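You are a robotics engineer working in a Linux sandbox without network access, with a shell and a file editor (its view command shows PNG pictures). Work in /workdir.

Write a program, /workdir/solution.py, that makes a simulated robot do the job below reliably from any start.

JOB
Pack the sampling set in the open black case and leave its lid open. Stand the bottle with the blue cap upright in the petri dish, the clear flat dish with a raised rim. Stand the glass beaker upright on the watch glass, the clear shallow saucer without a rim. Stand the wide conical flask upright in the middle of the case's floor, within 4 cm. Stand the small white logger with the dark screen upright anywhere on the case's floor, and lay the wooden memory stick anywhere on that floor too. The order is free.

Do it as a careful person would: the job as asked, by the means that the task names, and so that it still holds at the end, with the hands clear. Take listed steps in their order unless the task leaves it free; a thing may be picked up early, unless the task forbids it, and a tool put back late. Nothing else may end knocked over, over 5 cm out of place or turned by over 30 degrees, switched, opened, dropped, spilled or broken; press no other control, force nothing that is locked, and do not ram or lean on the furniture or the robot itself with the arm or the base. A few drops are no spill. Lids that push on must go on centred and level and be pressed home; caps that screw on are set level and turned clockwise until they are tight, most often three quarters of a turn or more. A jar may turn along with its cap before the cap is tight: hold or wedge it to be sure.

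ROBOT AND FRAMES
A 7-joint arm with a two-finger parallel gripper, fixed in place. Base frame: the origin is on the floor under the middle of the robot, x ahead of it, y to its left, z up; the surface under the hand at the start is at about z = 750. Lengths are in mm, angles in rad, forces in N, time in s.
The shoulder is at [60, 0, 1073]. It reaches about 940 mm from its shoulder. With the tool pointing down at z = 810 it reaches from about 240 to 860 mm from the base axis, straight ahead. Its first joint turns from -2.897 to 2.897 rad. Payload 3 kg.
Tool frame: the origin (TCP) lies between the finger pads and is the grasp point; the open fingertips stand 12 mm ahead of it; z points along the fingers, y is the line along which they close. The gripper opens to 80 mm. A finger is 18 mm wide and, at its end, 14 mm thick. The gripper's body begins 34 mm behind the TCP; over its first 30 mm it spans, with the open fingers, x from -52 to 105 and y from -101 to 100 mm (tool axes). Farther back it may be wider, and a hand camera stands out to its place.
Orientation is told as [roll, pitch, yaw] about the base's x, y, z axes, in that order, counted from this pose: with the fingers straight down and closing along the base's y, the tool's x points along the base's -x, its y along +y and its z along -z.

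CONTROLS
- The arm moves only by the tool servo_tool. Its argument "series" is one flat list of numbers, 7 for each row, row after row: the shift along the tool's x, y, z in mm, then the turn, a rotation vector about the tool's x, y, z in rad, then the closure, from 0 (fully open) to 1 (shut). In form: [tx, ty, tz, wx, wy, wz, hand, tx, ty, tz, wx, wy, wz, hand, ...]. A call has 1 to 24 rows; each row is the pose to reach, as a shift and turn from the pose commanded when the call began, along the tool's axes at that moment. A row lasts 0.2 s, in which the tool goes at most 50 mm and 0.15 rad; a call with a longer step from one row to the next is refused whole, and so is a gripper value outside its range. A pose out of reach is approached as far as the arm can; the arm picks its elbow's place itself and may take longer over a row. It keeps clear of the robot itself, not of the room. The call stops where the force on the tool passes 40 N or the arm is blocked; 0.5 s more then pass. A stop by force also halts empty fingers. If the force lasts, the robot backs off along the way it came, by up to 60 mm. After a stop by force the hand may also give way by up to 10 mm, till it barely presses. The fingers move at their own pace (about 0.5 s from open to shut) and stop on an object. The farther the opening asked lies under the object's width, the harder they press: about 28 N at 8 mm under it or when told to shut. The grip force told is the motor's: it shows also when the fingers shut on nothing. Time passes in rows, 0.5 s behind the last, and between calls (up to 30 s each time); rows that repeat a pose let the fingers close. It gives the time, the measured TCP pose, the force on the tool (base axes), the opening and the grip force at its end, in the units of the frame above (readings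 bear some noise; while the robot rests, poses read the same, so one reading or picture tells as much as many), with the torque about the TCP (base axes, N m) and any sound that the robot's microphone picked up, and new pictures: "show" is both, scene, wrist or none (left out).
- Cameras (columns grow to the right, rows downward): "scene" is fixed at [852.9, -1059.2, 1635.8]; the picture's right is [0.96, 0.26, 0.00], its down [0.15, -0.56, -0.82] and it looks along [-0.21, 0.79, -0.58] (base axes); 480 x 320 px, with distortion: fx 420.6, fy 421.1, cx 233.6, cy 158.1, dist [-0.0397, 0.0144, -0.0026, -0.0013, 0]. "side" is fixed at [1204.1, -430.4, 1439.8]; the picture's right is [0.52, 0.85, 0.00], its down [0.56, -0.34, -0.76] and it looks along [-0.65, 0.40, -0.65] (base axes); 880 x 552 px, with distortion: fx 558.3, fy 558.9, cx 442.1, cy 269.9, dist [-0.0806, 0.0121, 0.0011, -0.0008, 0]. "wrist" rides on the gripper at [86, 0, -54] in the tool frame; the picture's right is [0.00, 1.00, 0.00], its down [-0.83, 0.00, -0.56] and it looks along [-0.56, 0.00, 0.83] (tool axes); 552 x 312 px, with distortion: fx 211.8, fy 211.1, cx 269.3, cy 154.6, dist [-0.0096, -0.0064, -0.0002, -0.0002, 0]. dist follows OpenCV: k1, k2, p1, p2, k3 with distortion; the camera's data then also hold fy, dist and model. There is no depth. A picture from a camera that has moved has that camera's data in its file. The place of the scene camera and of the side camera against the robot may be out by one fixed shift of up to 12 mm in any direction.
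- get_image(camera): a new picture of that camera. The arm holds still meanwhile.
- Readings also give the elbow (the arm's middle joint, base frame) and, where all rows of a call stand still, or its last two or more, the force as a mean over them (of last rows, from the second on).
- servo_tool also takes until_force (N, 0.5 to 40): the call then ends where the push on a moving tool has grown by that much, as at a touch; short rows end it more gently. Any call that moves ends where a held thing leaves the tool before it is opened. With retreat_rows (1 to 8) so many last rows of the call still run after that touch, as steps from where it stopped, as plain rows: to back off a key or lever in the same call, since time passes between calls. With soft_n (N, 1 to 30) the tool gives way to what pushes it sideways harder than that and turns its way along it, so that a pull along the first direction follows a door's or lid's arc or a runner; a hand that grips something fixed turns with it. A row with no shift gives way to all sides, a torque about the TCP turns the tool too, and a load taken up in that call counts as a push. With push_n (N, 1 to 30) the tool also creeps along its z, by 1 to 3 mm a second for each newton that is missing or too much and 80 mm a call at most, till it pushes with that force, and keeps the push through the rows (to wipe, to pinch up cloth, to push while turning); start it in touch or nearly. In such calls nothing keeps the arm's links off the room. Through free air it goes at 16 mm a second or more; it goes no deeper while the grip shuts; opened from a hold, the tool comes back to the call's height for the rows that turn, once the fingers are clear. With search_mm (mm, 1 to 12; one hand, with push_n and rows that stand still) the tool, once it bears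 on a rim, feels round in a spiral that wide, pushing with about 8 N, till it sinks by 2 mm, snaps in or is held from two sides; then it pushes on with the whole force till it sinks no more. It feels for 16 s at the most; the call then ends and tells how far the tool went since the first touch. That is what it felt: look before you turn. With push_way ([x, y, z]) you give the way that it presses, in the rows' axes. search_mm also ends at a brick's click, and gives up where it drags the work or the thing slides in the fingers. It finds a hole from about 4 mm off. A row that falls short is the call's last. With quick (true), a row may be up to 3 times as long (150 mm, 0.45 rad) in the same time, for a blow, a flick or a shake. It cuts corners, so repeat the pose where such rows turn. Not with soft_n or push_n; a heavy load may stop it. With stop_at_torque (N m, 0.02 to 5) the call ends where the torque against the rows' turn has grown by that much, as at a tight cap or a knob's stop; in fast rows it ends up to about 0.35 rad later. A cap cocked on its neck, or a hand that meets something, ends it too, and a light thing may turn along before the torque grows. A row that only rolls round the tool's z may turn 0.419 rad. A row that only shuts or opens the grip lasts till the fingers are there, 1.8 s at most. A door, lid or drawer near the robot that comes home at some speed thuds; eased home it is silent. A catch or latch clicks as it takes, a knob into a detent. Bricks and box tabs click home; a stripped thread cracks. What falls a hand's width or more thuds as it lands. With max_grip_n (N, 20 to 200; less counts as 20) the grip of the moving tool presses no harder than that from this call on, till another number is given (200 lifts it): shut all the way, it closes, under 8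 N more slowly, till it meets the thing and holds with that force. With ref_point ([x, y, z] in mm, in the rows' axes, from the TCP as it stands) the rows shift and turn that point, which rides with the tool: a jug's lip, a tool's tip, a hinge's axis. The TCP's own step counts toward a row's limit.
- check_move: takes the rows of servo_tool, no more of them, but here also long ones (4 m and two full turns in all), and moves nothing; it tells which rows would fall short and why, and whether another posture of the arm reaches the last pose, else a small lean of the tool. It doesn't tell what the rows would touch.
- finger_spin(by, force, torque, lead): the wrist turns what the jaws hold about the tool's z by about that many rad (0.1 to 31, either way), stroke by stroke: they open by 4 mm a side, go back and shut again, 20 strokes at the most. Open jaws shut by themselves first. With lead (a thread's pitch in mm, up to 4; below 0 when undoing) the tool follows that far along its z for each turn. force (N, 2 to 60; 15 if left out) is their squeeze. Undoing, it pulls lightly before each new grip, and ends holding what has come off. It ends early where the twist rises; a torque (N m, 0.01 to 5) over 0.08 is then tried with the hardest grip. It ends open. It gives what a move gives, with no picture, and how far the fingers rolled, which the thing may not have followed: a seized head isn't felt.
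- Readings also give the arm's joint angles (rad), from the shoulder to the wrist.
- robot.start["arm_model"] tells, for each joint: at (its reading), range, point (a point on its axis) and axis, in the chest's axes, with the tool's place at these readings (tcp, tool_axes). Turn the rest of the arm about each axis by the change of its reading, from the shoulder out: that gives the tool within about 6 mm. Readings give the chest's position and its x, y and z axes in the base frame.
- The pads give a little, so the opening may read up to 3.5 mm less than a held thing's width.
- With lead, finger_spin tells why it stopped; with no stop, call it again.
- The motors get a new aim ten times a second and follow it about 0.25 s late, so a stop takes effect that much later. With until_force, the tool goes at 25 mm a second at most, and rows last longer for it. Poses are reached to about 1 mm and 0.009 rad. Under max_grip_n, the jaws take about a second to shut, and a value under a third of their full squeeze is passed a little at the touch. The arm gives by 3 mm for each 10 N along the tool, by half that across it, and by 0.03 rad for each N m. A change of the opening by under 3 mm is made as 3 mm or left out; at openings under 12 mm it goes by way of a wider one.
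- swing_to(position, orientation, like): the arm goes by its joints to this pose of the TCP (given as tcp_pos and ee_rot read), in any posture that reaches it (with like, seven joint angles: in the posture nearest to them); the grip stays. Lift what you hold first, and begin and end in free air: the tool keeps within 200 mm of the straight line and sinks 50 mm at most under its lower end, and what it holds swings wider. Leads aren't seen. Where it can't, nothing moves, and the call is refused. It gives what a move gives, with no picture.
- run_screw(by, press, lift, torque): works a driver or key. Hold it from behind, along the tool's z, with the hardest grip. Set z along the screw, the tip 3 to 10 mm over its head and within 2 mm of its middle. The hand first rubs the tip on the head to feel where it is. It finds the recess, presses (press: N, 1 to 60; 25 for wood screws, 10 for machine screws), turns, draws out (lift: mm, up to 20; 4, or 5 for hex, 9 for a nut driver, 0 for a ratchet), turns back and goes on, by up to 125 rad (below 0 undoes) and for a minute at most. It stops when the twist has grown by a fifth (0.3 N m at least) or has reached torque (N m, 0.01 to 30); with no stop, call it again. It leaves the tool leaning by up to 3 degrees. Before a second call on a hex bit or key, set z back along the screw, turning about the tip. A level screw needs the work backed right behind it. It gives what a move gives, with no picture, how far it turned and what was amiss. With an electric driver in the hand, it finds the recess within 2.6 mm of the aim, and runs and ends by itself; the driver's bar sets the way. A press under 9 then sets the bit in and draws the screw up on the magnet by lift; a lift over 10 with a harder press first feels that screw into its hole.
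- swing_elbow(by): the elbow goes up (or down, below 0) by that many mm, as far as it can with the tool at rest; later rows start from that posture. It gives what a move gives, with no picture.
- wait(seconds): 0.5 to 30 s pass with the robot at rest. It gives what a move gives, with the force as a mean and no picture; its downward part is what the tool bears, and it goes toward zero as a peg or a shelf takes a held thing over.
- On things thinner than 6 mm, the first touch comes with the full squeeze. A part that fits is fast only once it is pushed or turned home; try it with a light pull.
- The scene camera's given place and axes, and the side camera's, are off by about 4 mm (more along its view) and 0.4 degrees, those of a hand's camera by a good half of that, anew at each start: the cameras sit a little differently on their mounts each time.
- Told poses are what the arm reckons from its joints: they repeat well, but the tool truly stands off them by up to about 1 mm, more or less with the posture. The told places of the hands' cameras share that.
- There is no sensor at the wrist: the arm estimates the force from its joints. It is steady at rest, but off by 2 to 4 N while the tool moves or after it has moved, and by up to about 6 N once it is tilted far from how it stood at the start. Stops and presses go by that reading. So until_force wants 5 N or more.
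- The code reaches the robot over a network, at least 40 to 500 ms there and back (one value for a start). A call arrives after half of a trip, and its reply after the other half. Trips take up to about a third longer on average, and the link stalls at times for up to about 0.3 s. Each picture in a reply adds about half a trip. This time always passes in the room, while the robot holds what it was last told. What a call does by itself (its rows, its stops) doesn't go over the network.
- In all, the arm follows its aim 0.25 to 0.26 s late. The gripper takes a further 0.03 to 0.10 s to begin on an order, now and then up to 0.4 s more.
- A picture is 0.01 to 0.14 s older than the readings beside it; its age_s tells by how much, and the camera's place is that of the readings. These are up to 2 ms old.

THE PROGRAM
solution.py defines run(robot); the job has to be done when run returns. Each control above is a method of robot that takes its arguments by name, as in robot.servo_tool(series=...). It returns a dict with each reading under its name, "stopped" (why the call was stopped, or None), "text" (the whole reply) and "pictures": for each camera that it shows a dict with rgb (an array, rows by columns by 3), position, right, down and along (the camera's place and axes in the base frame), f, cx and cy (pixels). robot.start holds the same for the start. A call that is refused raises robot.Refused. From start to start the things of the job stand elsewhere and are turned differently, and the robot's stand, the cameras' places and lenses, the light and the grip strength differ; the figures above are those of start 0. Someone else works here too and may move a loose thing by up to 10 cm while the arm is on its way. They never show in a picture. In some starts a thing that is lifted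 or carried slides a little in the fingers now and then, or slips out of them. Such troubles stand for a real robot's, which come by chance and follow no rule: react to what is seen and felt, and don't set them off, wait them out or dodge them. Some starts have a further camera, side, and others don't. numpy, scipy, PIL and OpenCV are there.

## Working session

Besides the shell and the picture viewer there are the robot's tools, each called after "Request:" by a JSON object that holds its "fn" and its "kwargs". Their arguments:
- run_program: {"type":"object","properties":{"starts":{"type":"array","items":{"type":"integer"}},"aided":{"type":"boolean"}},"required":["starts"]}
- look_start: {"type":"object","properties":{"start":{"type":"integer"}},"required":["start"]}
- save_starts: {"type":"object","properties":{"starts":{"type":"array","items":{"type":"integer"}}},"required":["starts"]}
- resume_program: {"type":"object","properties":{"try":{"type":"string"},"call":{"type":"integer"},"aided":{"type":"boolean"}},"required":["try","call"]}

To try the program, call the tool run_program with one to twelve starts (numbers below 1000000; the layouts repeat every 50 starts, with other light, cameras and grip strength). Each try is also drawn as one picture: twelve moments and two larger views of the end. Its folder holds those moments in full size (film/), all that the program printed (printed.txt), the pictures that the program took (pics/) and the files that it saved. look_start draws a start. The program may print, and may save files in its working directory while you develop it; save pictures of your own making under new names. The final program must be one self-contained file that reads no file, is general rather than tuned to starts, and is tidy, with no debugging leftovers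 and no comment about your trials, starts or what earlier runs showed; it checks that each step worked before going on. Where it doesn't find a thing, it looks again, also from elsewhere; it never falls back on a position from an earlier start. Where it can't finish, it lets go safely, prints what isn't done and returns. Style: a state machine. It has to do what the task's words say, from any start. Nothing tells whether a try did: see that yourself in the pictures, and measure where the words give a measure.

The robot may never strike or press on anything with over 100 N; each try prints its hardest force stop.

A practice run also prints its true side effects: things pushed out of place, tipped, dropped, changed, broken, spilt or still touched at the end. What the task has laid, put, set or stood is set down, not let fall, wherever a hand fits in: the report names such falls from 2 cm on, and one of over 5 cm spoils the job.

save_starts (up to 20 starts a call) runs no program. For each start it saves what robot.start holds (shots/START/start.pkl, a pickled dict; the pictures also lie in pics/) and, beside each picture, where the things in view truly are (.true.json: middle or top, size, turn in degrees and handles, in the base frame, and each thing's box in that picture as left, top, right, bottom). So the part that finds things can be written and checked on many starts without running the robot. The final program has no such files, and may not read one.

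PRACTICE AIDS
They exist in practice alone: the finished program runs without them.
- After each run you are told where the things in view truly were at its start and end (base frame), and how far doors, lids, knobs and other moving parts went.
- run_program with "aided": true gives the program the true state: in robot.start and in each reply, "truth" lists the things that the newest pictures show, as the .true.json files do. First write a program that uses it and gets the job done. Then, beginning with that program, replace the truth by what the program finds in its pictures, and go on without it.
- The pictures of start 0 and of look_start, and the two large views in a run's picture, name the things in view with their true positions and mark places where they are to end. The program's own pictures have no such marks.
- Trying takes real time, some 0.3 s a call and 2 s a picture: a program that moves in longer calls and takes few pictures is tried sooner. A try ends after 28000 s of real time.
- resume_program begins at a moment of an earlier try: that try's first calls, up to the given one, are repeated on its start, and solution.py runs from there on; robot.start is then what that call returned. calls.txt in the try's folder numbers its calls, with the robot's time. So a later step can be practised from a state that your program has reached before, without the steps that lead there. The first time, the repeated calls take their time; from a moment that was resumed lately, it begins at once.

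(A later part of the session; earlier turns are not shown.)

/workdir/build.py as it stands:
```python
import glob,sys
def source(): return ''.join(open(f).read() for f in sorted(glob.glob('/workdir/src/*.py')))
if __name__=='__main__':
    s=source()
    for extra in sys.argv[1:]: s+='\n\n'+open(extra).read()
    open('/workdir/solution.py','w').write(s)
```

View /workdir/runs/034_start420/film.png

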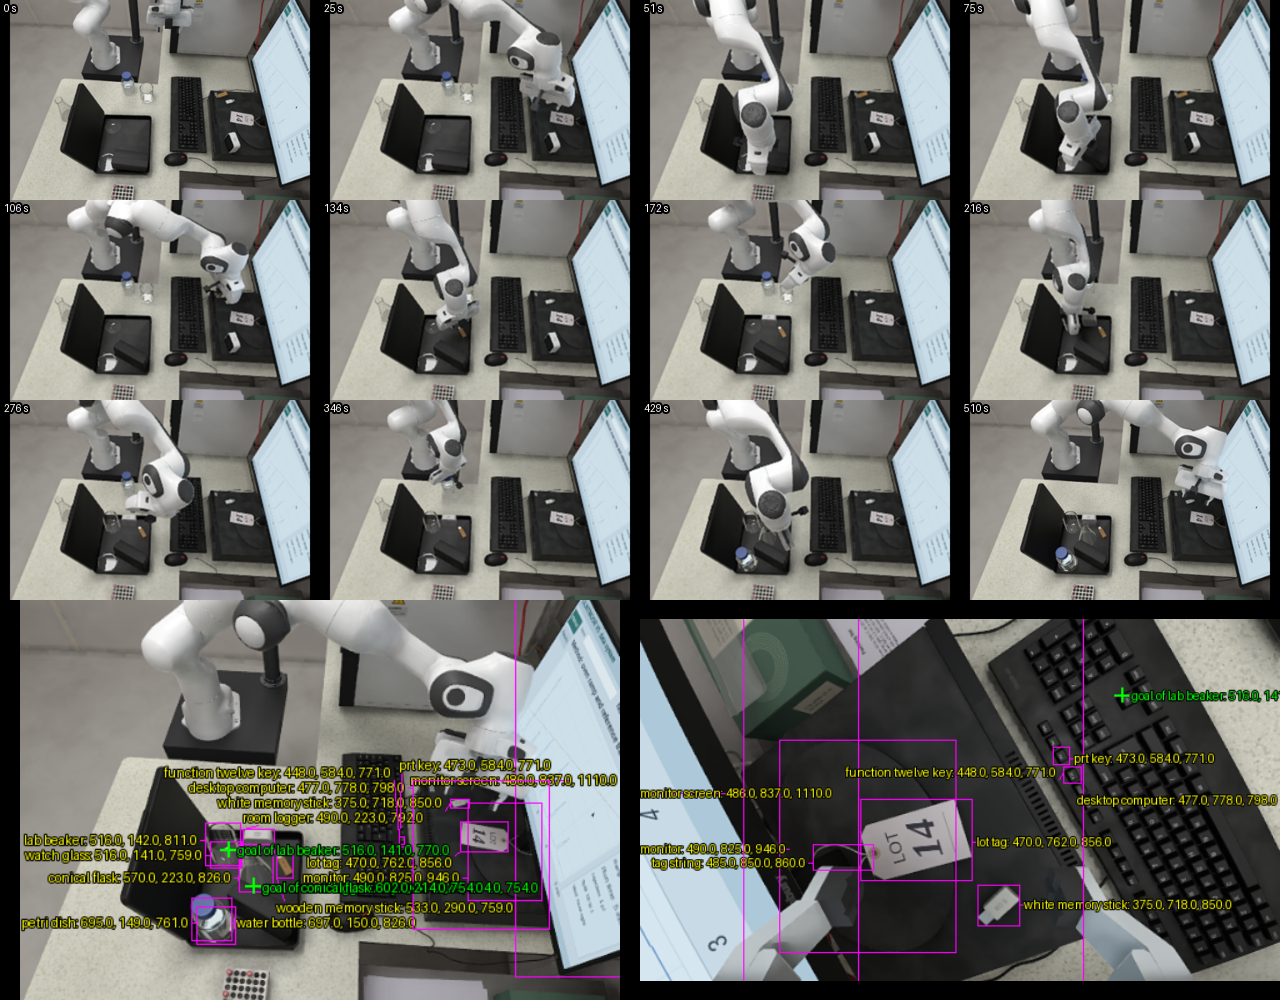

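```bash
cd /workdir; cat x/dev.py; python build.py x/dev.py; cat sm.sh
```

```text
import pickle,time,traceback
NAMES={'water bottle':BOTTLE,'lab beaker':BEAKER,'conical flask':FLASK,'room logger':LOGGER,'wooden memory stick':STICK,'petri dish':PETRI,'watch glass':WATCH_GLASS,'white memory stick':WHITE_STICK}
TN={v:k for k,v in NAMES.items()}
class Rec:
    def __init__(self,robot):
        self.r=robot;self.start=robot.start;self.Refused=robot.Refused;self.log=[('start',{},robot.start,'')];self.T={};self.tag='';self.f=open('log.txt','w');self.cur=None;self.notes=[];self.up(robot.start)
    def up(self,r):
        for t in r.get('truth',[]):
            n=t['name']+(' body' if t['name']=='tool case' and 'top' not in t else '');o=self.T.get(n);c=lambda t:np.array(t.get('centre',t.get('top')))
            if o and 'lot tag' not in n and 'cap' not in n and 'vial' not in n and 'key' not in n and (np.abs(c(o)-c(t)).max()>3 or abs(o.get('tilt',0)-t.get('tilt',0))>3) and not(n==self.cur and self.tag.split()[0] in('grasp','carry','set_down','check','try_hold','hoist','aim','shift','take_toppled')):
                self.say('  MOVED',n,c(o),c(t),t.get('tilt'));(self.tag[-3:]=='box' and 'box' in n) or self.notes.append(f'moved {n} {np.linalg.norm(c(o)-c(t)):.0f} t{t.get("tilt")} @{self.tag}')
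            self.T[n]=t
    def say(self,*a): print(*a,file=self.f,flush=True)
    def __getattr__(self,n):
        def call(**k):
            try: r=getattr(self.r,n)(**k)
            except self.Refused as e: self.say('REFUSED',n,e,self.log[-1][2].get('joint angles'),np.round(k.get('like',0),3).tolist());self.notes.append('refused');raise
            self.log.append((n,k,r,self.tag))
            if 'time' in r:
                st=r['stopped'] or ''
                if st and 'as much as was asked' not in st: self.notes.append(f'stop@{self.tag}:{st[:60]}')
                self.say('   ',len(self.log)-1,n[:5],round(r['time']),r['tcp_pos'],r['force'],r['opening'],r['finger_force'],st[:100],[l[:90] for l in r['text'].split('\n') if l.split(':')[0] not in ('time','tcp_pos','ee_rot','force','wrist_torque','opening','finger_force','joint angles','elbow','chest position','chest axes','mean force',"joints allow a turn about the tool's z of") and not l.startswith('stopped') and l] or '')
            else:
                t=[t for t in r.get('truth',[]) if t['name']==self.cur]
                self.say('   ',len(self.log)-1,'pic',*([t[0]['centre'],t[0]['foot_top_z'],t[0]['yaw'],t[0]['tilt']] if t else []))
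            self.up(r)
            return r
        return call
def err(R,kind,frame):
    t=R.T.get(TN.get(kind))
    if not t: return '?'
    e=frame[:2,3]-t['centre'][:2];y=np.degrees(yaw_of(frame))-t['yaw']
    return f'e{e} z{frame[2,3]-t["foot_top_z"][0]:.0f}'+(f' y{(y+180)%360-180:.0f}' if kind in(LOGGER,STICK,WHITE_STICK) else '')
def spy(R):
    kind_of={k.looks:k for k in NAMES.values()}
    search,confirm,box,pick,fw,fc=Looks.search,Scout.confirm,find_box,plan_picking,find_workstation,find_case
    def s(self,views,*a,**k):
        t0=time.time();f,g=search(self,views,*a,**k);kd=kind_of.get(self);R.say('  search',kd and kd.name,len(views),f'{g:.2f}',err(R,kd,f),f'{time.time()-t0:.1f}s');return f,g
    def c(self,kind,view,*a):
        known=spot_frame(self.world.spots[kind]);f,g=kind.looks.refit(known,[view],self.world.blinds());ok=confirm(self,kind,view,*a)
        R.say('  confirm',kind.name,ok,f'{g:.2f} shift {np.linalg.norm((f-known)[:3,3]):.1f}','single',err(R,kind,f),'now',err(R,kind,spot_frame(self.world.spots[kind])),f'spout {(np.degrees(self.world.spots[kind][3])-R.T.get(TN[kind],{}).get("yaw",0))%360-180:.0f}' if kind is BEAKER else '');return ok
    fs=Scout.find_spout
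    def sp(self):
        r=fs(self);e=(np.degrees(self.world.spots[BEAKER][3])-R.T[TN[BEAKER]]['yaw'])%360-180;R.say('  spout',r,round(e))
        if r and abs(e)>20: R.notes.append(f'spout{e:.0f}')
        return r
    Scout.find_spout=sp
    sh,sl,fe=Scout.shows,slide_in_hand,Scout.finds_elsewhere
    def shows(self,kind,view,least,leeway):
        ok=sh(self,kind,view,least,leeway)
        if least<0.2:
            known=spot_frame(self.world.spots[kind]);f,g=kind.looks.refit(known,[view],self.world.blinds());R.say('  shows',kind.name,ok,f'{g:.2f} shift {np.linalg.norm((f-known)[:3,3]):.1f}')
        return ok
    def slide(kind,frame,tool,view):
        r=sl(kind,frame,tool,view);t=R.T[TN[kind]];true=np.array([*t['centre'][:2],t['foot_top_z'][0]])-frame[:3,3];R.say('  slide',r,'true',true,t['tilt'])
        if r.any() or np.linalg.norm(true)>5: R.notes.append(f'slide@{R.tag} {r} true{true}')
        return r
    def elsewhere(self,dish,*a):
        r=fe(self,dish,*a)
        if r: R.notes.append(f'elsewhere {dish.name} @{R.tag} {err(R,dish,spot_frame(self.world.spots[dish]))}')
        return r
    Scout.shows,Scout.finds_elsewhere=shows,elsewhere;globals().update(slide_in_hand=slide)
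    st,ku,sw,skt=search_toppled,key_upwards,Scout.shows_toppled,Scout.seek_toppled
    def terr(kind,f):
        t=R.T[TN[kind]];return f"e{apply(f,[t['size'][2]/2*UP])[0]-t['centre']} t{np.degrees(np.arccos(f[2,2])):.0f}/{t['tilt']}"
    def st2(kind,*a):
        t0=time.time();f,g=st(kind,*a);R.say('  toppled',kind.name,f'{g:.2f}',terr(kind,f),f'{time.time()-t0:.0f}s');return f,g
    def skt2(self,kind,*a):
        r=skt(self,kind,*a);f=self.world.toppled.get(kind)
        if r: R.say('  seek_toppled',kind.name,'stands' if f is None else terr(kind,f))
        return r
    def ku2(f,V,S):
        r=ku(f,V,S);ff=r@pose(turn(1,np.pi),76*UP);ok=np.linalg.norm(apply(r,[77*UP])[0]-R.T['logger key']['centre'])<30
        R.say('  key',ok,*[np.array([1e8*key_mark(x,v,S) for v in V]) for x in (r,ff)]);ok or R.notes.append('KEY WRONG');return r
    def sw2(self,kind,view):
        R.say('  shows_toppled',kind.name,fit(self.world.toppled[kind],[view],TOPPLED[kind].looks.matcher(self.world.blinds()),QUIVER,(5,3))[1]);return sw(self,kind,view)
    Scout.shows_toppled,Scout.seek_toppled=sw2,skt2;globals().update(search_toppled=st2,key_upwards=ku2)
    def b(*a):
        r=box(*a);R.say('  box',f'{r[1]:.2f}',r[0] and r[0][0].frame[:3,3],[(t['centre'],t['yaw'],t['tilt']) for n,t in R.T.items() if 'box' in n]);return r
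    def p(w,k,*a):
        t0=time.time();r=pick(w,k,*a);R.say('  plan',k.name,r and f'w{r[0].width} tilt{np.degrees(r[1][4]):.0f} n{len(r[2])}',f'{time.time()-t0:.0f}s')
        if not r and 'noplan '+k.name[:6] not in R.notes: R.notes.append('noplan '+k.name[:6])
        return r
    def w(*a): r=fw(*a);R.say('  ws',r[0][:2,3],f'{np.degrees(yaw_of(r[0])):.1f} {r[1]:.2f}');return r
    def cs(*a): r=fc(*a);R.say('  case',r[0][:2,3],f'{np.degrees(yaw_of(r[0])):.1f} {r[1]:.2f}',R.T.get('tool case'));return r
    Looks.search,Scout.confirm=s,c;globals().update(find_box=b,plan_picking=p,find_workstation=w,find_case=cs)
def verdict(R):
    T=R.T;out=[]
    try:
        t=T['tool case'];c=t.get('centre',t.get('top'));C=flat_pose(c[0],c[1],750,np.radians(t['yaw']))
        for k in PACKING_ORDER:
            t=T[TN[k]];p=apply(inverse(C),[t['centre']])[0];z=t['foot_top_z'][0]
            d=np.linalg.norm(np.array(t['centre'][:2])-T[TN[DISH_FOR[k]]]['centre'][:2]) if k in DISH_FOR else np.hypot(*p[:2])
            ok=(t['tilt']<5 or k is STICK) and (d<9 if k in DISH_FOR else abs(z-754)<2 and (d<40 if k is FLASK else abs(p[0])<130 and abs(p[1])<110))
            out.append(f'{k.name[:3]}'+(f'{d:.0f}' if k not in(STICK,LOGGER) else '')+('' if ok else f'!BAD(z{z:.0f},t{t["tilt"]})'))
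    except KeyError as e: out.append(f'no truth {e}')
    return ' '.join(out)
def run(robot):
    np.set_printoptions(suppress=True,precision=1,linewidth=250)
    R=Rec(robot);spy(R);t0=time.time();states=[];worlds=[]
    try:
        P=Packer(R);state=P.survey
        while state:
            R.cur=TN.get(P.kind);R.tag=state.__name__+' '+(P.kind.name.split()[-1] if P.kind else '');R.say(R.tag)
            w=P.world;worlds.append(dict(tag=R.tag,n=len(R.log),ws=w.workstation,case=w.case,spots={k.name:v for k,v in w.spots.items()},packed=[k.name for k in w.packed],box=[(b.half,b.frame) for b in w.box],clutter=[(b.half,b.frame) for b in w.clutter],toppled={k.name:v for k,v in w.toppled.items()},joints=P.arm.joints,opening=P.arm.opening,held=P.move and P.move.held,path=P.path))
            if state.__name__ not in('survey','inspect_case','choose','examine','approach','grasp','try_hold','hoist','aim','carry','set_down','check','review','finish'): R.notes.append(R.tag)
            state=state()
    except Exception: R.say(traceback.format_exc());R.notes.append('CRASH '+traceback.format_exc().split('\n')[-2])
    finally:
        pickle.dump(R.log,open('log.pkl','wb'));pickle.dump(worlds,open('worlds.pkl','wb'))
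        R.say('SUMMARY',verdict(R),f'{time.time()-t0:.0f}s calls{len(R.log)}','; '.join(R.notes))
#!/bin/bash
# summary lines of a run group
for d in /workdir/runs/$1_*; do echo "$(basename $d | sed 's/_start/ /') $(grep SUMMARY $d/log.txt | cut -c9-${2:-330})"; done
```

Request:
{"fn": "run_program", "kwargs": {"starts": [417,420], "aided": true}}

```text
start 417: the program ran to its end; ended at 274 s after 159 calls; force stops 0; side effects: none; picture: runs/035_start417/film.png
truly, at the start (base frame, mm): wooden memory stick middle [413.0, 623.0, 851.0], turned -128.0 degrees; tool case top [641.0, 150.0, 754.0], turned 91.0 degrees; room logger middle [664.0, 620.0, 884.0], turned -174.0 degrees; water bottle middle [414.0, 76.0, 818.0], turned 29.0 degrees; petri dish middle [575.0, 58.0, 761.0], turned -179.0 degrees; lab beaker middle [350.0, 250.0, 797.0], turned -162.0 degrees; watch glass middle [571.0, 238.0, 759.0], turned -179.0 degrees; conical flask middle [490.0, -211.0, 822.0], turned -141.0 degrees; tool case lid middle [503.0, 147.0, 933.0], turned to 100.0 degrees (shut 0.0, open 100.0); cap middle [414.0, 76.0, 879.0], turned 29.0 degrees; 10 mm spanner middle [483.0, 95.0, 753.0], turned -79.0 degrees; tool case middle [641.0, 150.0, 770.0], turned 91.0 degrees; black box lid middle [687.0, 215.0, 789.0], turned -87.0 degrees; small black box middle [688.0, 216.0, 777.0], turned -87.0 degrees; space key middle [355.0, 424.0, 771.0], slid to -0.0 (shut 0.0, open 3.0); second alt key middle [426.0, 426.0, 771.0], slid to -0.0 (shut 0.0, open 3.0)
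truly, at the end (base frame, mm): wooden memory stick middle [692.0, 69.0, 759.0], turned -149.0 degrees; tool case top [641.0, 150.0, 754.0], turned 91.0 degrees; room logger middle [660.0, 53.0, 792.0], turned -59.0 degrees; water bottle middle [578.0, 59.0, 826.0], turned -134.0 degrees; petri dish middle [575.0, 58.0, 761.0], turned -179.0 degrees; lab beaker middle [570.0, 240.0, 811.0], turned -44.0 degrees; watch glass middle [571.0, 238.0, 759.0], turned -179.0 degrees; conical flask middle [619.0, 149.0, 826.0], turned -80.0 degrees; cap middle [578.0, 59.0, 886.0], turned -134.0 degrees; logger key middle [660.0, 53.0, 831.0], slid to -0.0 (shut 0.0, open 2.0); black box lid middle [708.0, 215.0, 789.0], turned -86.0 degrees; tool case lid middle [503.0, 147.0, 933.0], turned to 100.0 degrees (shut 0.0, open 100.0); small black box middle [707.0, 215.0, 777.0], turned -86.0 degrees; vial cap middle [850.0, 154.0, 782.0], turned 0.0 degrees; vial cap middle [850.0, 197.0, 782.0], turned 0.0 degrees; tool case middle [641.0, 150.0, 770.0], turned 91.0 degrees
truly, parts that move: tool case lid turns from 0 (shut) to 100 (open) degrees: 100 at the start, 100 to 100 on the way, 100 at the end; space key slides from 0 (shut) to 3 (open) mm: -0 at the start, -0 to -0 on the way, -0 at the end; second alt key slides from 0 (shut) to 3 (open) mm: -0 at the start, -0 to -0 on the way, -0 at the end; chromatograph standby key slides from 0 (shut) to 2 (open) mm: -0 at the start, -0 to -0 on the way, -0 at the end; chromatograph cool key slides from 0 (shut) to 2 (open) mm: -0 at the start, -0 to -0 on the way, -0 at the end; sys key slides from 0 (shut) to 3 (open) mm: -0 at the start, -0 to -0 on the way, -0 at the end; letter m key slides from 0 (shut) to 3 (open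) mm: -0 at the start, -0 to -0 on the way, -0 at the end; letter n key slides from 0 (shut) to 3 (open) mm: -0 at the start, -0 to -0 on the way, -0 at the end
All five things are packed.

start 420: the program ran to its end; ended at 324 s after 163 calls; force stops 0; side effects: none; picture: runs/035_start420/film.png
truly, at the start (base frame, mm): wooden memory stick middle [341.0, 678.0, 851.0], turned -154.0 degrees; tool case top [602.0, 214.0, 754.0], turned -177.0 degrees; room logger middle [608.0, 689.0, 884.0], turned 15.0 degrees; water bottle middle [280.0, 186.0, 818.0], turned -75.0 degrees; petri dish middle [695.0, 151.0, 761.0], turned -87.0 degrees; lab beaker middle [323.0, 294.0, 797.0], turned -157.0 degrees; watch glass middle [516.0, 141.0, 759.0], turned -87.0 degrees; conical flask middle [461.0, -111.0, 822.0], turned -156.0 degrees; cap middle [280.0, 186.0, 879.0], turned -75.0 degrees; ctrl key middle [186.0, 472.0, 771.0], slid to -0.0 (shut 0.0, open 3.0); fn key middle [210.0, 472.0, 771.0], slid to -0.0 (shut 0.0, open 3.0); shift key middle [186.0, 491.0, 771.0], slid to -0.0 (shut 0.0, open 3.0); backslash key middle [207.0, 491.0, 771.0], slid to -0.0 (shut 0.0, open 3.0); alt key middle [234.0, 473.0, 771.0], slid to -0.0 (shut 0.0, open 3.0); letter z key middle [226.0, 492.0, 771.0], slid to -0.0 (shut 0.0, open 3.0); caps key middle [190.0, 510.0, 771.0], slid to -0.0 (shut 0.0, open 3.0)
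truly, at the end (base frame, mm): wooden memory stick middle [519.0, 273.0, 759.0], turned 138.0 degrees; tool case top [602.0, 214.0, 754.0], turned -177.0 degrees; room logger middle [598.0, 293.0, 792.0], turned -12.0 degrees; water bottle middle [699.0, 149.0, 826.0], turned 3.0 degrees; petri dish middle [698.0, 149.0, 761.0], turned -87.0 degrees; lab beaker middle [515.0, 143.0, 811.0], turned -88.0 degrees; watch glass middle [516.0, 141.0, 759.0], turned -87.0 degrees; conical flask middle [570.0, 224.0, 826.0], turned -78.0 degrees; logger key middle [598.0, 293.0, 831.0], slid to -0.0 (shut 0.0, open 2.0); small black box middle [667.0, 257.0, 797.0], turned -114.0 degrees; cap middle [699.0, 149.0, 886.0], turned 3.0 degrees; black box lid middle [678.0, 253.0, 799.0], turned -114.0 degrees; tool case lid middle [609.0, 76.0, 933.0], turned to 100.0 degrees (shut 0.0, open 100.0); tool case middle [602.0, 214.0, 770.0], turned -177.0 degrees; pad zero key middle [550.0, 480.0, 771.0], slid to -0.0 (shut 0.0, open 3.0); pad dot key middle [578.0, 481.0, 771.0], slid to -0.0 (shut 0.0, open 3.0)
truly, parts that move: ctrl key slides from 0 (shut) to 3 (open) mm: -0 at the start, -0 to -0 on the way, -0 at the end; fn key slides from 0 (shut) to 3 (open) mm: -0 at the start, -0 to -0 on the way, -0 at the end; shift key slides from 0 (shut) to 3 (open) mm: -0 at the start, -0 to -0 on the way, -0 at the end; backslash key slides from 0 (shut) to 3 (open) mm: -0 at the start, -0 to -0 on the way, -0 at the end; alt key slides from 0 (shut) to 3 (open) mm: -0 at the start, -0 to -0 on the way, -0 at the end; letter z key slides from 0 (shut) to 3 (open) mm: -0 at the start, -0 to -0 on the way, -0 at the end; caps key slides from 0 (shut) to 3 (open) mm: -0 at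 the start, -0 to -0 on the way, -0 at the end; second alt key slides from 0 (shut) to 3 (open) mm: -0 at the start, -0 to -0 on the way, -0 at the end
All five things are packed.
```

```bash
cd /workdir && python build.py; ./sm.sh 035 600; awk '{printf "%s:%s%s ", $1,$2,substr($4,1,3)}' runs/034_start417/calls.txt | cut -c1-2600; echo; echo; awk '{printf "%s:%s%s ", $1,$2,substr($4,1,3)}' runs/034_start420/calls.txt | cut -c1300-4200; echo; ls runs/034_start420/pics | head -150 | tr '\n' ' '; cat runs/034_start420/pics/$(ls runs/034_start420/pics | grep json | sed -n 20p)
```

```text
035 417 woo log bea2 bot3 fla22 465s calls160 push_box box; slide@aim stick [-0.  0. -0.] true[ 1.1 -0.8 -9. ]
035 420 woo log bea2 bot1 fla34 547s calls164 shift box; release box; relocate box
1:3.0swi 2:3.2get 3:4.9swi 4:5.1get 5:7.5swi 6:7.7get 7:9.5swi 8:11.1swi 9:11.3get 10:14.4swi 11:17.1swi 12:17.3get 13:21.2swi 14:21.4get 15:26.5swi 16:26.7get 17:30.1swi 18:30.3get 19:32.1swi 20:32.3get 21:36.0swi 22:36.1get 23:42.7ser 24:45.1swi 25:46.4swi 26:49.7ser 27:52.2ser 28:54.8ser 29:56.1ser 30:57.3swi 31:59.1swi 32:59.3get 33:61.9swi 34:62.1get 35:64.1swi 36:64.2get 37:68.0swi 38:68.1get 39:76.4swi 40:79.1swi 41:79.2get 42:81.6ser 43:83.7ser 44:83.9get 45:86.0ser 46:87.1ser 47:88.5ser 48:90.0ser 49:90.2get 50:92.5ser 51:95.8swi 52:97.7swi 53:97.9get 54:101.2ser 55:104.7ser 56:105.8ser 57:107.6ser 58:107.8get 59:110.5ser 60:111.8swi 61:114.2swi 62:114.4get 63:116.6ser 64:116.8get 65:119.1ser 66:120.6ser 67:122.0ser 68:124.0ser 69:124.2get 70:127.0ser 71:128.1ser 72:130.0ser 73:131.8swi 74:132.0get 75:134.1swi 76:134.3get 77:139.1swi 78:141.7swi 79:141.8get 80:144.0ser 81:144.2get 82:146.4ser 83:147.5ser 84:148.4ser 85:149.9ser 86:150.1get 87:152.4ser 88:155.4swi 89:157.8swi 90:159.7swi 91:160.8swi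 92:161.0get 93:164.3ser 94:167.4ser 95:168.5ser 96:170.4ser 97:170.6get 98:172.1swi 99:174.3swi 100:176.7swi 101:176.9get 102:179.6ser 103:181.6swi 104:183.4swi 105:185.2swi 106:185.4get 107:187.6ser 108:187.8get 109:189.9ser 110:191.0ser 111:192.4ser 112:193.9ser 113:194.1get 114:197.4ser 115:199.3swi 116:200.2ser 117:203.6swi 118:203.8get 119:206.8swi 120:206.9get 121:210.0swi 122:210.2get 123:215.0swi 124:216.1swi 125:216.3get 126:217.7swi 127:219.9swi 128:221.1swi 129:221.2get 130:223.1swi 131:223.3get 132:226.7swi 133:226.8get 134:231.4swi 135:231.6get 136:235.7swi 137:239.1swi 138:239.3get 139:243.8swi 140:247.1swi 141:248.4swi 142:248.5get 143:249.9swi 144:253.4swi 145:254.9swi 146:255.1get 147:256.6swi 148:258.8swi 149:259.0get 150:260.7swi 151:260.9get 152:264.9swi 153:267.7swi 154:267.9get 155:270.5swi 156:270.7get 157:274.6swi 158:274.8get 159:280.5swi 160:282.7swi 161:284.3swi 162:284.5get 163:286.3swi 164:288.8swi 165:290.1swi 166:290.3get 167:291.7swi 168:294.6swi 169:294.8get 170:297.9swi 171:300.5swi 172:300.7get 173:305.4swi 174:307.1swi 175:308.8swi 176:310.4swi 177:310.6get 178:312.3swi 179:314.8swi 180:316.1swi 181:316.2get 182:317.7swi 183:320.6swi 184:320.8get 185:323.7swi 186:325.8swi 187:326.0get 188:331.0swi 189:332.9swi 190:334.9swi 191:336.5swi 192:336.7get 193:338.3swi 194:340.9swi 195:342.1swi 196:342.3get 197:344.5swi 198:347.4swi 199:347.6get 200:349.7swi 201:352.6swi 202:352.8get 203:357.4swi 204:358.5swi 205:358.7get 206:359.9swi 207:363.2swi 208:365.1swi 209:365.2get 210:366.7swi 211:369.4swi 212:369.6get 213:372.2swi


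113:223.9get 114:225.7swi 115:227.5swi 116:227.8get 117:229.7swi 118:230.1get 119:234.7swi 120:235.0get 121:238.8swi 122:241.0swi 123:241.3get 124:245.7swi 125:248.6swi 126:248.9get 127:252.7swi 128:253.1get 129:257.0swi 130:257.3get 131:259.7swi 132:260.0get 133:263.9swi 134:264.2get 135:266.7swi 136:267.0get 137:270.1swi 138:270.4get 139:273.1swi 140:276.2swi 141:276.5get 142:279.0swi 143:279.3get 144:281.8swi 145:282.1get 146:284.5swi 147:284.8get 148:287.5swi 149:289.3swi 150:289.6get 151:292.4swi 152:292.7get 153:295.1swi 154:295.5get 155:298.8swi 156:300.7swi 157:301.0get 158:304.3swi 159:304.6get 160:307.3swi 161:310.6swi 162:310.9get 163:313.4swi 164:315.3swi 165:315.7get 166:318.0swi 167:320.6swi 168:320.9get 169:324.9swi 170:325.2get 171:328.2swi 172:328.6get 173:330.7swi 174:331.0get 175:335.5swi 176:337.3swi 177:339.2swi 178:339.5get 179:340.8ser 180:343.1ser 181:343.4get 182:345.8ser 183:347.0ser 184:348.5ser 185:350.1ser 186:350.5get 187:355.4ser 188:359.1swi 189:362.7swi 190:364.6swi 191:366.1swi 192:366.4get 193:370.1ser 194:373.8ser 195:375.0ser 196:377.0ser 197:377.3get 198:380.8swi 199:383.0swi 200:384.7swi 201:385.0get 202:386.2ser 203:388.4ser 204:388.8get 205:391.1ser 206:392.8ser 207:394.3ser 208:396.0ser 209:396.3get 210:401.2ser 211:403.9swi 212:405.4swi 213:407.2swi 214:407.5get 215:411.0ser 216:414.3ser 217:415.5ser 218:417.5ser 219:417.8get 220:419.0ser 221:421.6swi 222:421.9get 223:423.6swi 224:423.9get 225:426.3swi 226:426.6get 227:428.6swi 228:428.9get 229:431.6swi 230:431.9get 231:434.8swi 232:435.1get 233:437.1swi 234:437.5get 235:439.9swi 236:440.3get 237:444.2swi 238:444.6get 239:447.2swi 240:447.6get 241:450.4swi 242:450.7get 243:453.4swi 244:456.5swi 245:456.8get 246:459.2swi 247:459.5get 248:462.2swi 249:462.5get 250:464.9swi 251:465.2get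 252:468.2swi 253:469.9swi 254:470.2get 255:472.9swi 256:473.4get 257:475.8swi 258:476.1get 259:478.9swi 260:480.8swi 261:481.1get 262:484.8swi 263:485.1get 264:487.0swi 265:489.6swi 266:489.9get 267:492.3swi 268:494.2swi 269:494.5get 270:496.8swi 271:499.5swi 272:499.8get 273:503.8swi 274:504.1get 275:507.1swi 276:507.4get 277:509.6swi 278:509.9get 

000_scene.json 000_scene.png 000_side.json 000_side.png 000_wrist.json 000_wrist.png 002_wrist.json 002_wrist.png 005_wrist.json 005_wrist.png 007_wrist.json 007_wrist.png 010_wrist.json 010_wrist.png 014_wrist.json 014_wrist.png 018_wrist.json 018_wrist.png 021_wrist.json 021_wrist.png 023_wrist.json 023_wrist.png 027_wrist.json 027_wrist.png 030_wrist.json 030_wrist.png 048_wrist.json 048_wrist.png 051_wrist.json 051_wrist.png 055_wrist.json 055_wrist.png 057_wrist.json 057_wrist.png 061_wrist.json 061_wrist.png 065_wrist.json 065_wrist.png 071_wrist.json 071_wrist.png 076_wrist.json 076_wrist.png 082_wrist.json 082_wrist.png 088_wrist.json 088_wrist.png 091_wrist.json 091_wrist.png 096_wrist.json 096_wrist.png 102_wrist.json 102_wrist.png 108_wrist.json 108_wrist.png 113_wrist.json 113_wrist.png 118_wrist.json 118_wrist.png 120_wrist.json 120_wrist.png 126_wrist.json 126_wrist.png 133_wrist.json 133_wrist.png 139_wrist.json 139_wrist.png 141_wrist.json 141_wrist.png 144_wrist.json 144_wrist.png 147_wrist.json 147_wrist.png 149_wrist.json 149_wrist.png 152_wrist.json 152_wrist.png 156_wrist.json 156_wrist.png 158_wrist.json 158_wrist.png 160_wrist.json 160_wrist.png 163_wrist.json 163_wrist.png 165_wrist.json 165_wrist.png 167_wrist.json 167_wrist.png 169_wrist.json 169_wrist.png 173_wrist.json 173_wrist.png 175_wrist.json 175_wrist.png 177_wrist.json 177_wrist.png 179_wrist.json 179_wrist.png 182_wrist.json 182_wrist.png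 185_wrist.json 185_wrist.png 187_wrist.json 187_wrist.png 190_wrist.json 190_wrist.png 192_wrist.json 192_wrist.png 196_wrist.json 196_wrist.png 199_wrist.json 199_wrist.png 202_wrist.json 202_wrist.png 204_wrist.json 204_wrist.png 207_wrist.json 207_wrist.png 209_wrist.json 209_wrist.png 213_wrist.json 213_wrist.png 216_wrist.json 216_wrist.png 222_wrist.json 222_wrist.png 229_wrist.json 229_wrist.png 234_wrist.json 234_wrist.png 239_wrist.json 239_wrist.png 242_wrist.json 242_wrist.png 247_wrist.json 247_wrist.png 253_wrist.json 253_wrist.png 258_wrist.json 258_wrist.png 261_wrist.json 261_wrist.png 263_wrist.json 263_wrist.png 265_wrist.json 265_wrist.png 268_wrist.json 268_wrist.png 270_wrist.json 270_wrist.png {"position": [385.1, 584.9, 939.2], "right": [-0.9041, -0.4274, 0.003], "down": [-0.3527, 0.75, 0.5596], "along": [-0.2415, 0.5048, -0.8288], "f": 211.8, "cx": 269.3, "cy": 154.6, "fy": 211.1, "dist": [-0.0096, -0.0064, -0.0002, -0.0002, 0], "model": "radial", "age_s": 0.022}
```

```bash
cd /workdir && cat lib.py mont.py; cat src/d_looks.py
```

```text
import build,time,sys,os
from util import *
exec(compile(build.source(),'all','exec'))
np.set_printoptions(suppress=True,linewidth=200,precision=2)
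def sviews(s,cams=('scene','side','wrist')):
    d=start(s);return [View(d['pictures'][c],np.array(d['joint angles']),d['opening'],told_frame(d['pictures'][c]) if c=='wrist' else None) for c in cams]
def wrap(a): return (a+np.pi)%(2*np.pi)-np.pi
def truecase(s):
    c,a=casepose(truth(s));return flat_pose(c[0],c[1],750,a)
def rtool(r): return pose(Rotation.from_euler("xyz", r["ee_rot"]).as_matrix() @ TOOL_DOWN, r["tcp_pos"])
def shots(run,tags=None):
    "pictures of a recorded run: dicts with view, tag, truth, tool, opening, n"
    log=pickle.load(open(f'/workdir/runs/{run}/log.pkl','rb'));out=[];last=None;r=log[0][2];T={}
    M=camera_mount(r['pictures']['wrist'],np.array(r['joint angles']),rtool(r),r['opening'])
    for n,(name,args,r,tag) in enumerate(log):
        if 'time' in r: last=r
        T={**T,**{t['name']:t for t in r.get('truth',[])}}
        for c,p in (r.get('pictures') or {}).items():
            if tags and not any((tag or 'start').endswith(t) for t in tags): continue
            v=View(p,np.array(last['joint angles']),last['opening'],rtool(last)@M if c=='wrist' else None)
            out.append(dict(view=v,cam=c,tag=tag or 'start',truth={t['name']:t for t in r.get('truth',[])},all=T,n=n,opening=last['opening'],joints=np.array(last['joint angles']),tool=rtool(last)))
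    return out
def bgr(v,g=.7): return np.ascontiguousarray(gam(v.rgb[...,::-1].astype(np.uint8),g))
def runs(*pre): return [r for r in sorted(os.listdir('/workdir/runs')) if r[:3] in pre and os.path.exists(f'/workdir/runs/{r}/log.pkl')]
def tc(S):
    for sh in S:
        if 'tool case' in sh['truth']:
            t=sh['truth']['tool case'];c=t.get('centre',t.get('top'));return flat_pose(c[0],c[1],750,np.radians(t['yaw']))
def tframe(t): return flat_pose(*t['centre'][:2],t['foot_top_z'][0],np.radians(t['yaw']))
def alltruth(s):
    T={}
    for k in (s%50,s%50+50):
        if os.path.exists(f'/workdir/shots/{k}'): T={**truth(k),**T}
    return T
def truews(s,T=None):
    T={**alltruth(s),**(T or {})}
    if 'space key' in T:
        k=np.array(T['space key']['centre']);a=0 if k[1]>400 else -np.pi/4
        return flat_pose(*(k-turn(2,a)@[355-360,424-582,0])[:2],750,a)
KN={k.name:k for k in PACKING_ORDER+[WHITE_STICK,PETRI,WATCH_GLASS,BOX]}
def lworld(run,tag=None,i=-1):
    "World as the program knew it when it entered a state"
    W=pickle.load(open(f'/workdir/runs/{run}/worlds.pkl','rb'));d=[x for x in W if tag is None or x['tag'].startswith(tag)][i];w=World()
    w.workstation,w.case,w.spots,w.packed,w.unseen=d['ws'],d['case'],{KN[k]:v for k,v in d['spots'].items()},{KN[k] for k in d['packed']},[]
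    w.box=[Block(-h,h,f) for h,f in d['box']]
    w.toppled={KN[k]:v for k,v in d.get('toppled',{}).items()};w.fallen=set(w.toppled);w.returning=set(w.toppled)
    w.clutter=[Block(-h,h,f) for h,f in d.get('clutter',[])]
    if w.box: w.spots[BOX]=Footprint(w.box).spot
    return w,d
import cv2,numpy as np,sys
def mont(files,cols,out,scale=1,labels=None):
    ims=[cv2.imread(f) if isinstance(f,str) else f for f in files]
    ims=[cv2.resize(i,None,fx=scale,fy=scale,interpolation=cv2.INTER_AREA if scale<1 else cv2.INTER_CUBIC) if scale!=1 else i.copy() for i in ims]
    h=max(i.shape[0] for i in ims);w=max(i.shape[1] for i in ims)
    rows=(len(ims)+cols-1)//cols
    M=np.zeros((rows*h,cols*w,3),np.uint8)
    for k,i in enumerate(ims):
        if labels: cv2.putText(i,str(labels[k]),(3,15),0,0.55,(0,255,255),2)
        M[k//cols*h:k//cols*h+i.shape[0],k%cols*w:k%cols*w+i.shape[1]]=i
    cv2.imwrite(out,M)


# ---------------------------------------------------------------- how the things look

def body(corners, count=48):
    return lambda frame, eye: outline(apply(frame, corners), eye, count)


def hoop(radius, z, count=48):
    return lambda frame, eye: ring_edges(frame, radius, z, count)


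def front(corners, count=32):
    """The outline of a face that shows only from the frame's -y."""
    def edges(frame, eye):
        facing = unit(frame[:3, 3] - eye) @ frame[:3, 1] > 0.25
        return outline(apply(frame, corners), eye, count) if facing else np.zeros((3, 0, 3))
    return edges


def patch_clue(layer, low, high, z, radius):
    """Where a patch of that radius, z over the ground, is high in one of the view's layers."""
    def clue(view, chart, ground, solids):
        flat, seen = chart.lay(view, np.clip((getattr(view, layer) - low) / (high - low), 0, 1), ground + z, solids)
        sigma = radius / 2 / chart.cell
        return blur(flat, sigma) - 0.6 * blur(flat, 3 * sigma), seen
    return clue


def ring_clue(radius, z, contrast, scale):
    """Where a ring of that radius, z over the ground, stands out by some contrast across it."""
    def clue(view, chart, ground, solids):
        fine = chart.cell * view.focal[0] / max(view.eye[2] - np.median(ground) - z, 60)
        flat, seen = chart.lay(view, blur(view.tone, 0.45 * fine + 0.1), ground + z, solids)
        seen = cv2.erode(seen, np.ones((5, 5)))
        bands = [chart.shifts(flat, ring(radius + step, 0, 32)) for step in (-4, 0, 4)]
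        masks = chart.shifts(seen, ring(radius, 0, 32))
        total = sum(np.clip(contrast(*band) / scale, 0, 1) * mask for *band, mask in zip(*bands, masks))
        return blur(total / (sum(masks) + 4), 0.7), sum(masks) / 32
    return clue


class Looks:
    """Clues to where a thing may be, the turns worth trying, the least fit, and its parts: edges, layer, response."""

    def __init__(self, clues, turns, least, *parts):
        self.clues, self.least, self.parts = clues, least, parts
        self.yaws = np.arange(turns) * 2 * np.pi / turns
        self.freedom = LEVEL if turns > 1 else SLIDE

    def matcher(self, solids=()):
        return lambda view, frame, reach: [
            Match(view, shape(frame, view.eye), getattr(view, layer), response, reach, solids)
            for shape, layer, response in self.parts]

    def laid(self, lay):
        """These looks for a thing whose own frame lies that way in the frame that is fitted."""
        return Looks([], 2, self.least, *[(lambda frame, eye, shape=shape: shape(frame @ lay, eye), *rest)
                                          for shape, *rest in self.parts])

    def refit(self, frame, views, solids=(), reaches=(5, 3)):
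        return fit(frame, views, self.matcher(solids), self.freedom, reaches)

    def search(self, views, chart, ground, allowed, solids=(), count=9):
        """The frame on the ground's allowed cells that fits the views best, and how well."""
        clues = [clue(view, chart, ground, solids) for clue in self.clues for view in views]
        score = sum(value * seen for value, seen in clues) / (sum(seen for _, seen in clues) + 0.5)
        solids = [s for s in solids if any(s.hides(v.eye, chart.points(ground + 9)[::8, ::8]).any() for v in views)]
        reaches = (5, 3) if len(self.yaws) == 1 else (9, 6)
        fits = [self.refit(flat_pose(*chart.xy[at], ground[at], yaw), views, solids, reaches)
                for at, _ in chart.peaks(score * allowed, count, 18) for yaw in self.yaws]
        fits = [self.refit(frame, views, solids) for _, frame in distinct([f[::-1] for f in fits], 3, 0.1, 3)]
        return max(fits, key=lambda f: f[1])


def lathe(*rings):
    return np.vstack([ring(radius, z) for radius, z in rings])


def upright_slab(half_x, half_z, radius, z, *ys):
    return rounded(half_x, half_z, radius, *ys)[:, [0, 2, 1]] + z * UP


def spout_yaw(frame, views):
    """The way in which the beaker's rim bulges."""
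    score, steps = np.zeros(72), np.arange(72)
    for view in views:
        circles = np.array([apply(frame, ring(radius, 94, 72)) for radius in np.arange(28, 45, 0.5)])
        tone = view.read(blur(view.tone, 0.6), view.project(circles))
        lines = ridge(tone[:-12], tone[6:-6], tone[12:]).clip(0) * view.sees(circles[16])
        rim = median_filter(lines[:11].argmax(0), 15, mode="wrap")
        for k, bulge in ((-2, 3), (-1, 6), (0, 8), (1, 6), (2, 3)):
            score += np.roll((lines[rim + bulge, steps] - lines[rim, steps]) / (lines.max(0) + 0.05), k)
    return yaw_of(frame) + np.radians(5 * np.argmax(score))


def lighter_inside(inner, middle, outer):
    return np.maximum(inner, middle) - outer


def unlike_inside(inner, middle, outer):
    return np.abs(inner - outer)


BOTTLE_LOOKS = Looks([patch_clue("blue", 0.15, 0.35, 135, 22)], 1, 0.55,
                     (body(lathe((23.3, 116), (23.3, 141.3))), "blue", step_down(0.2)),
                     (body(lathe((34, 1), (35, 6), (35, 96)), 24), "tone", any_step(0.06)))
BEAKER_LOOKS = Looks([ring_clue(34.5, 94, ridge, 0.07)], 1, 0.55, (hoop(34.1, 93.3), "tone", line(0.08)),
                     (body(lathe((33.5, 0.5), (35.3, 88)), 24), "tone", any_step(0.06)))
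FLASK_LOOKS = Looks([ring_clue(16.2, 143, ridge, 0.06), ring_clue(41.5, 3, unlike_inside, 0.05)], 1, 0.55,
                    (hoop(16.2, 143, 32), "tone", line(0.06)),
                    (body(lathe((41.5, 0), (41.2, 8.5), (19, 100)), 32), "tone", any_step(0.05)))
LOGGER_LOOKS = Looks([patch_clue("tone", 0.55, 0.8, 74, 14)], 12, 0.55,
                     (body(upright_slab(34, 37.3, 12, 38, -13.5, 13.5)), "tone", any_step(0.11)),
                     (front(upright_slab(30, 34, 9.5, 38, -14)), "tone", step_up(0.2)))
STICK_LOOKS = Looks([patch_clue("wood", 0.15, 0.35, 8, 12)], 12, 0.5,
                    (body(rounded(11, 26.3, 3, 1.5, 9.5) - (0, 6.3, 0), 40), "wood", step_down(0.2)),
                    (body(grid([-6, 6], [20, 32], [3, 7]), 10), "tone", step_down(0.15)))
WHITE_STICK_LOOKS = Looks([patch_clue("tone", 0.55, 0.8, 7, 10)], 12, 0.62,
                          (body(rounded(9.5, 16.5, 3, 1.5, 7) - (0, 6, 0), 36), "tone", step_down(0.2)),
                          (body(grid([-6, 6], [10.5, 22.5], [2, 6]), 10), "tone", step_down(0.15)))
PETRI_LOOKS = Looks([ring_clue(44, 10, lighter_inside, 0.03)], 1, 0.35,
                    (body(lathe((44.3, 1.5), (44, 14))), "tone", step_down(0.03)), (hoop(43.5, 13), "tone", line(0.03)))
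WATCH_GLASS_LOOKS = Looks([ring_clue(38.5, 11, lighter_inside, 0.03)], 1, 0.4,
                          (hoop(40, 11.2), "tone", step_down(0.03)))
```

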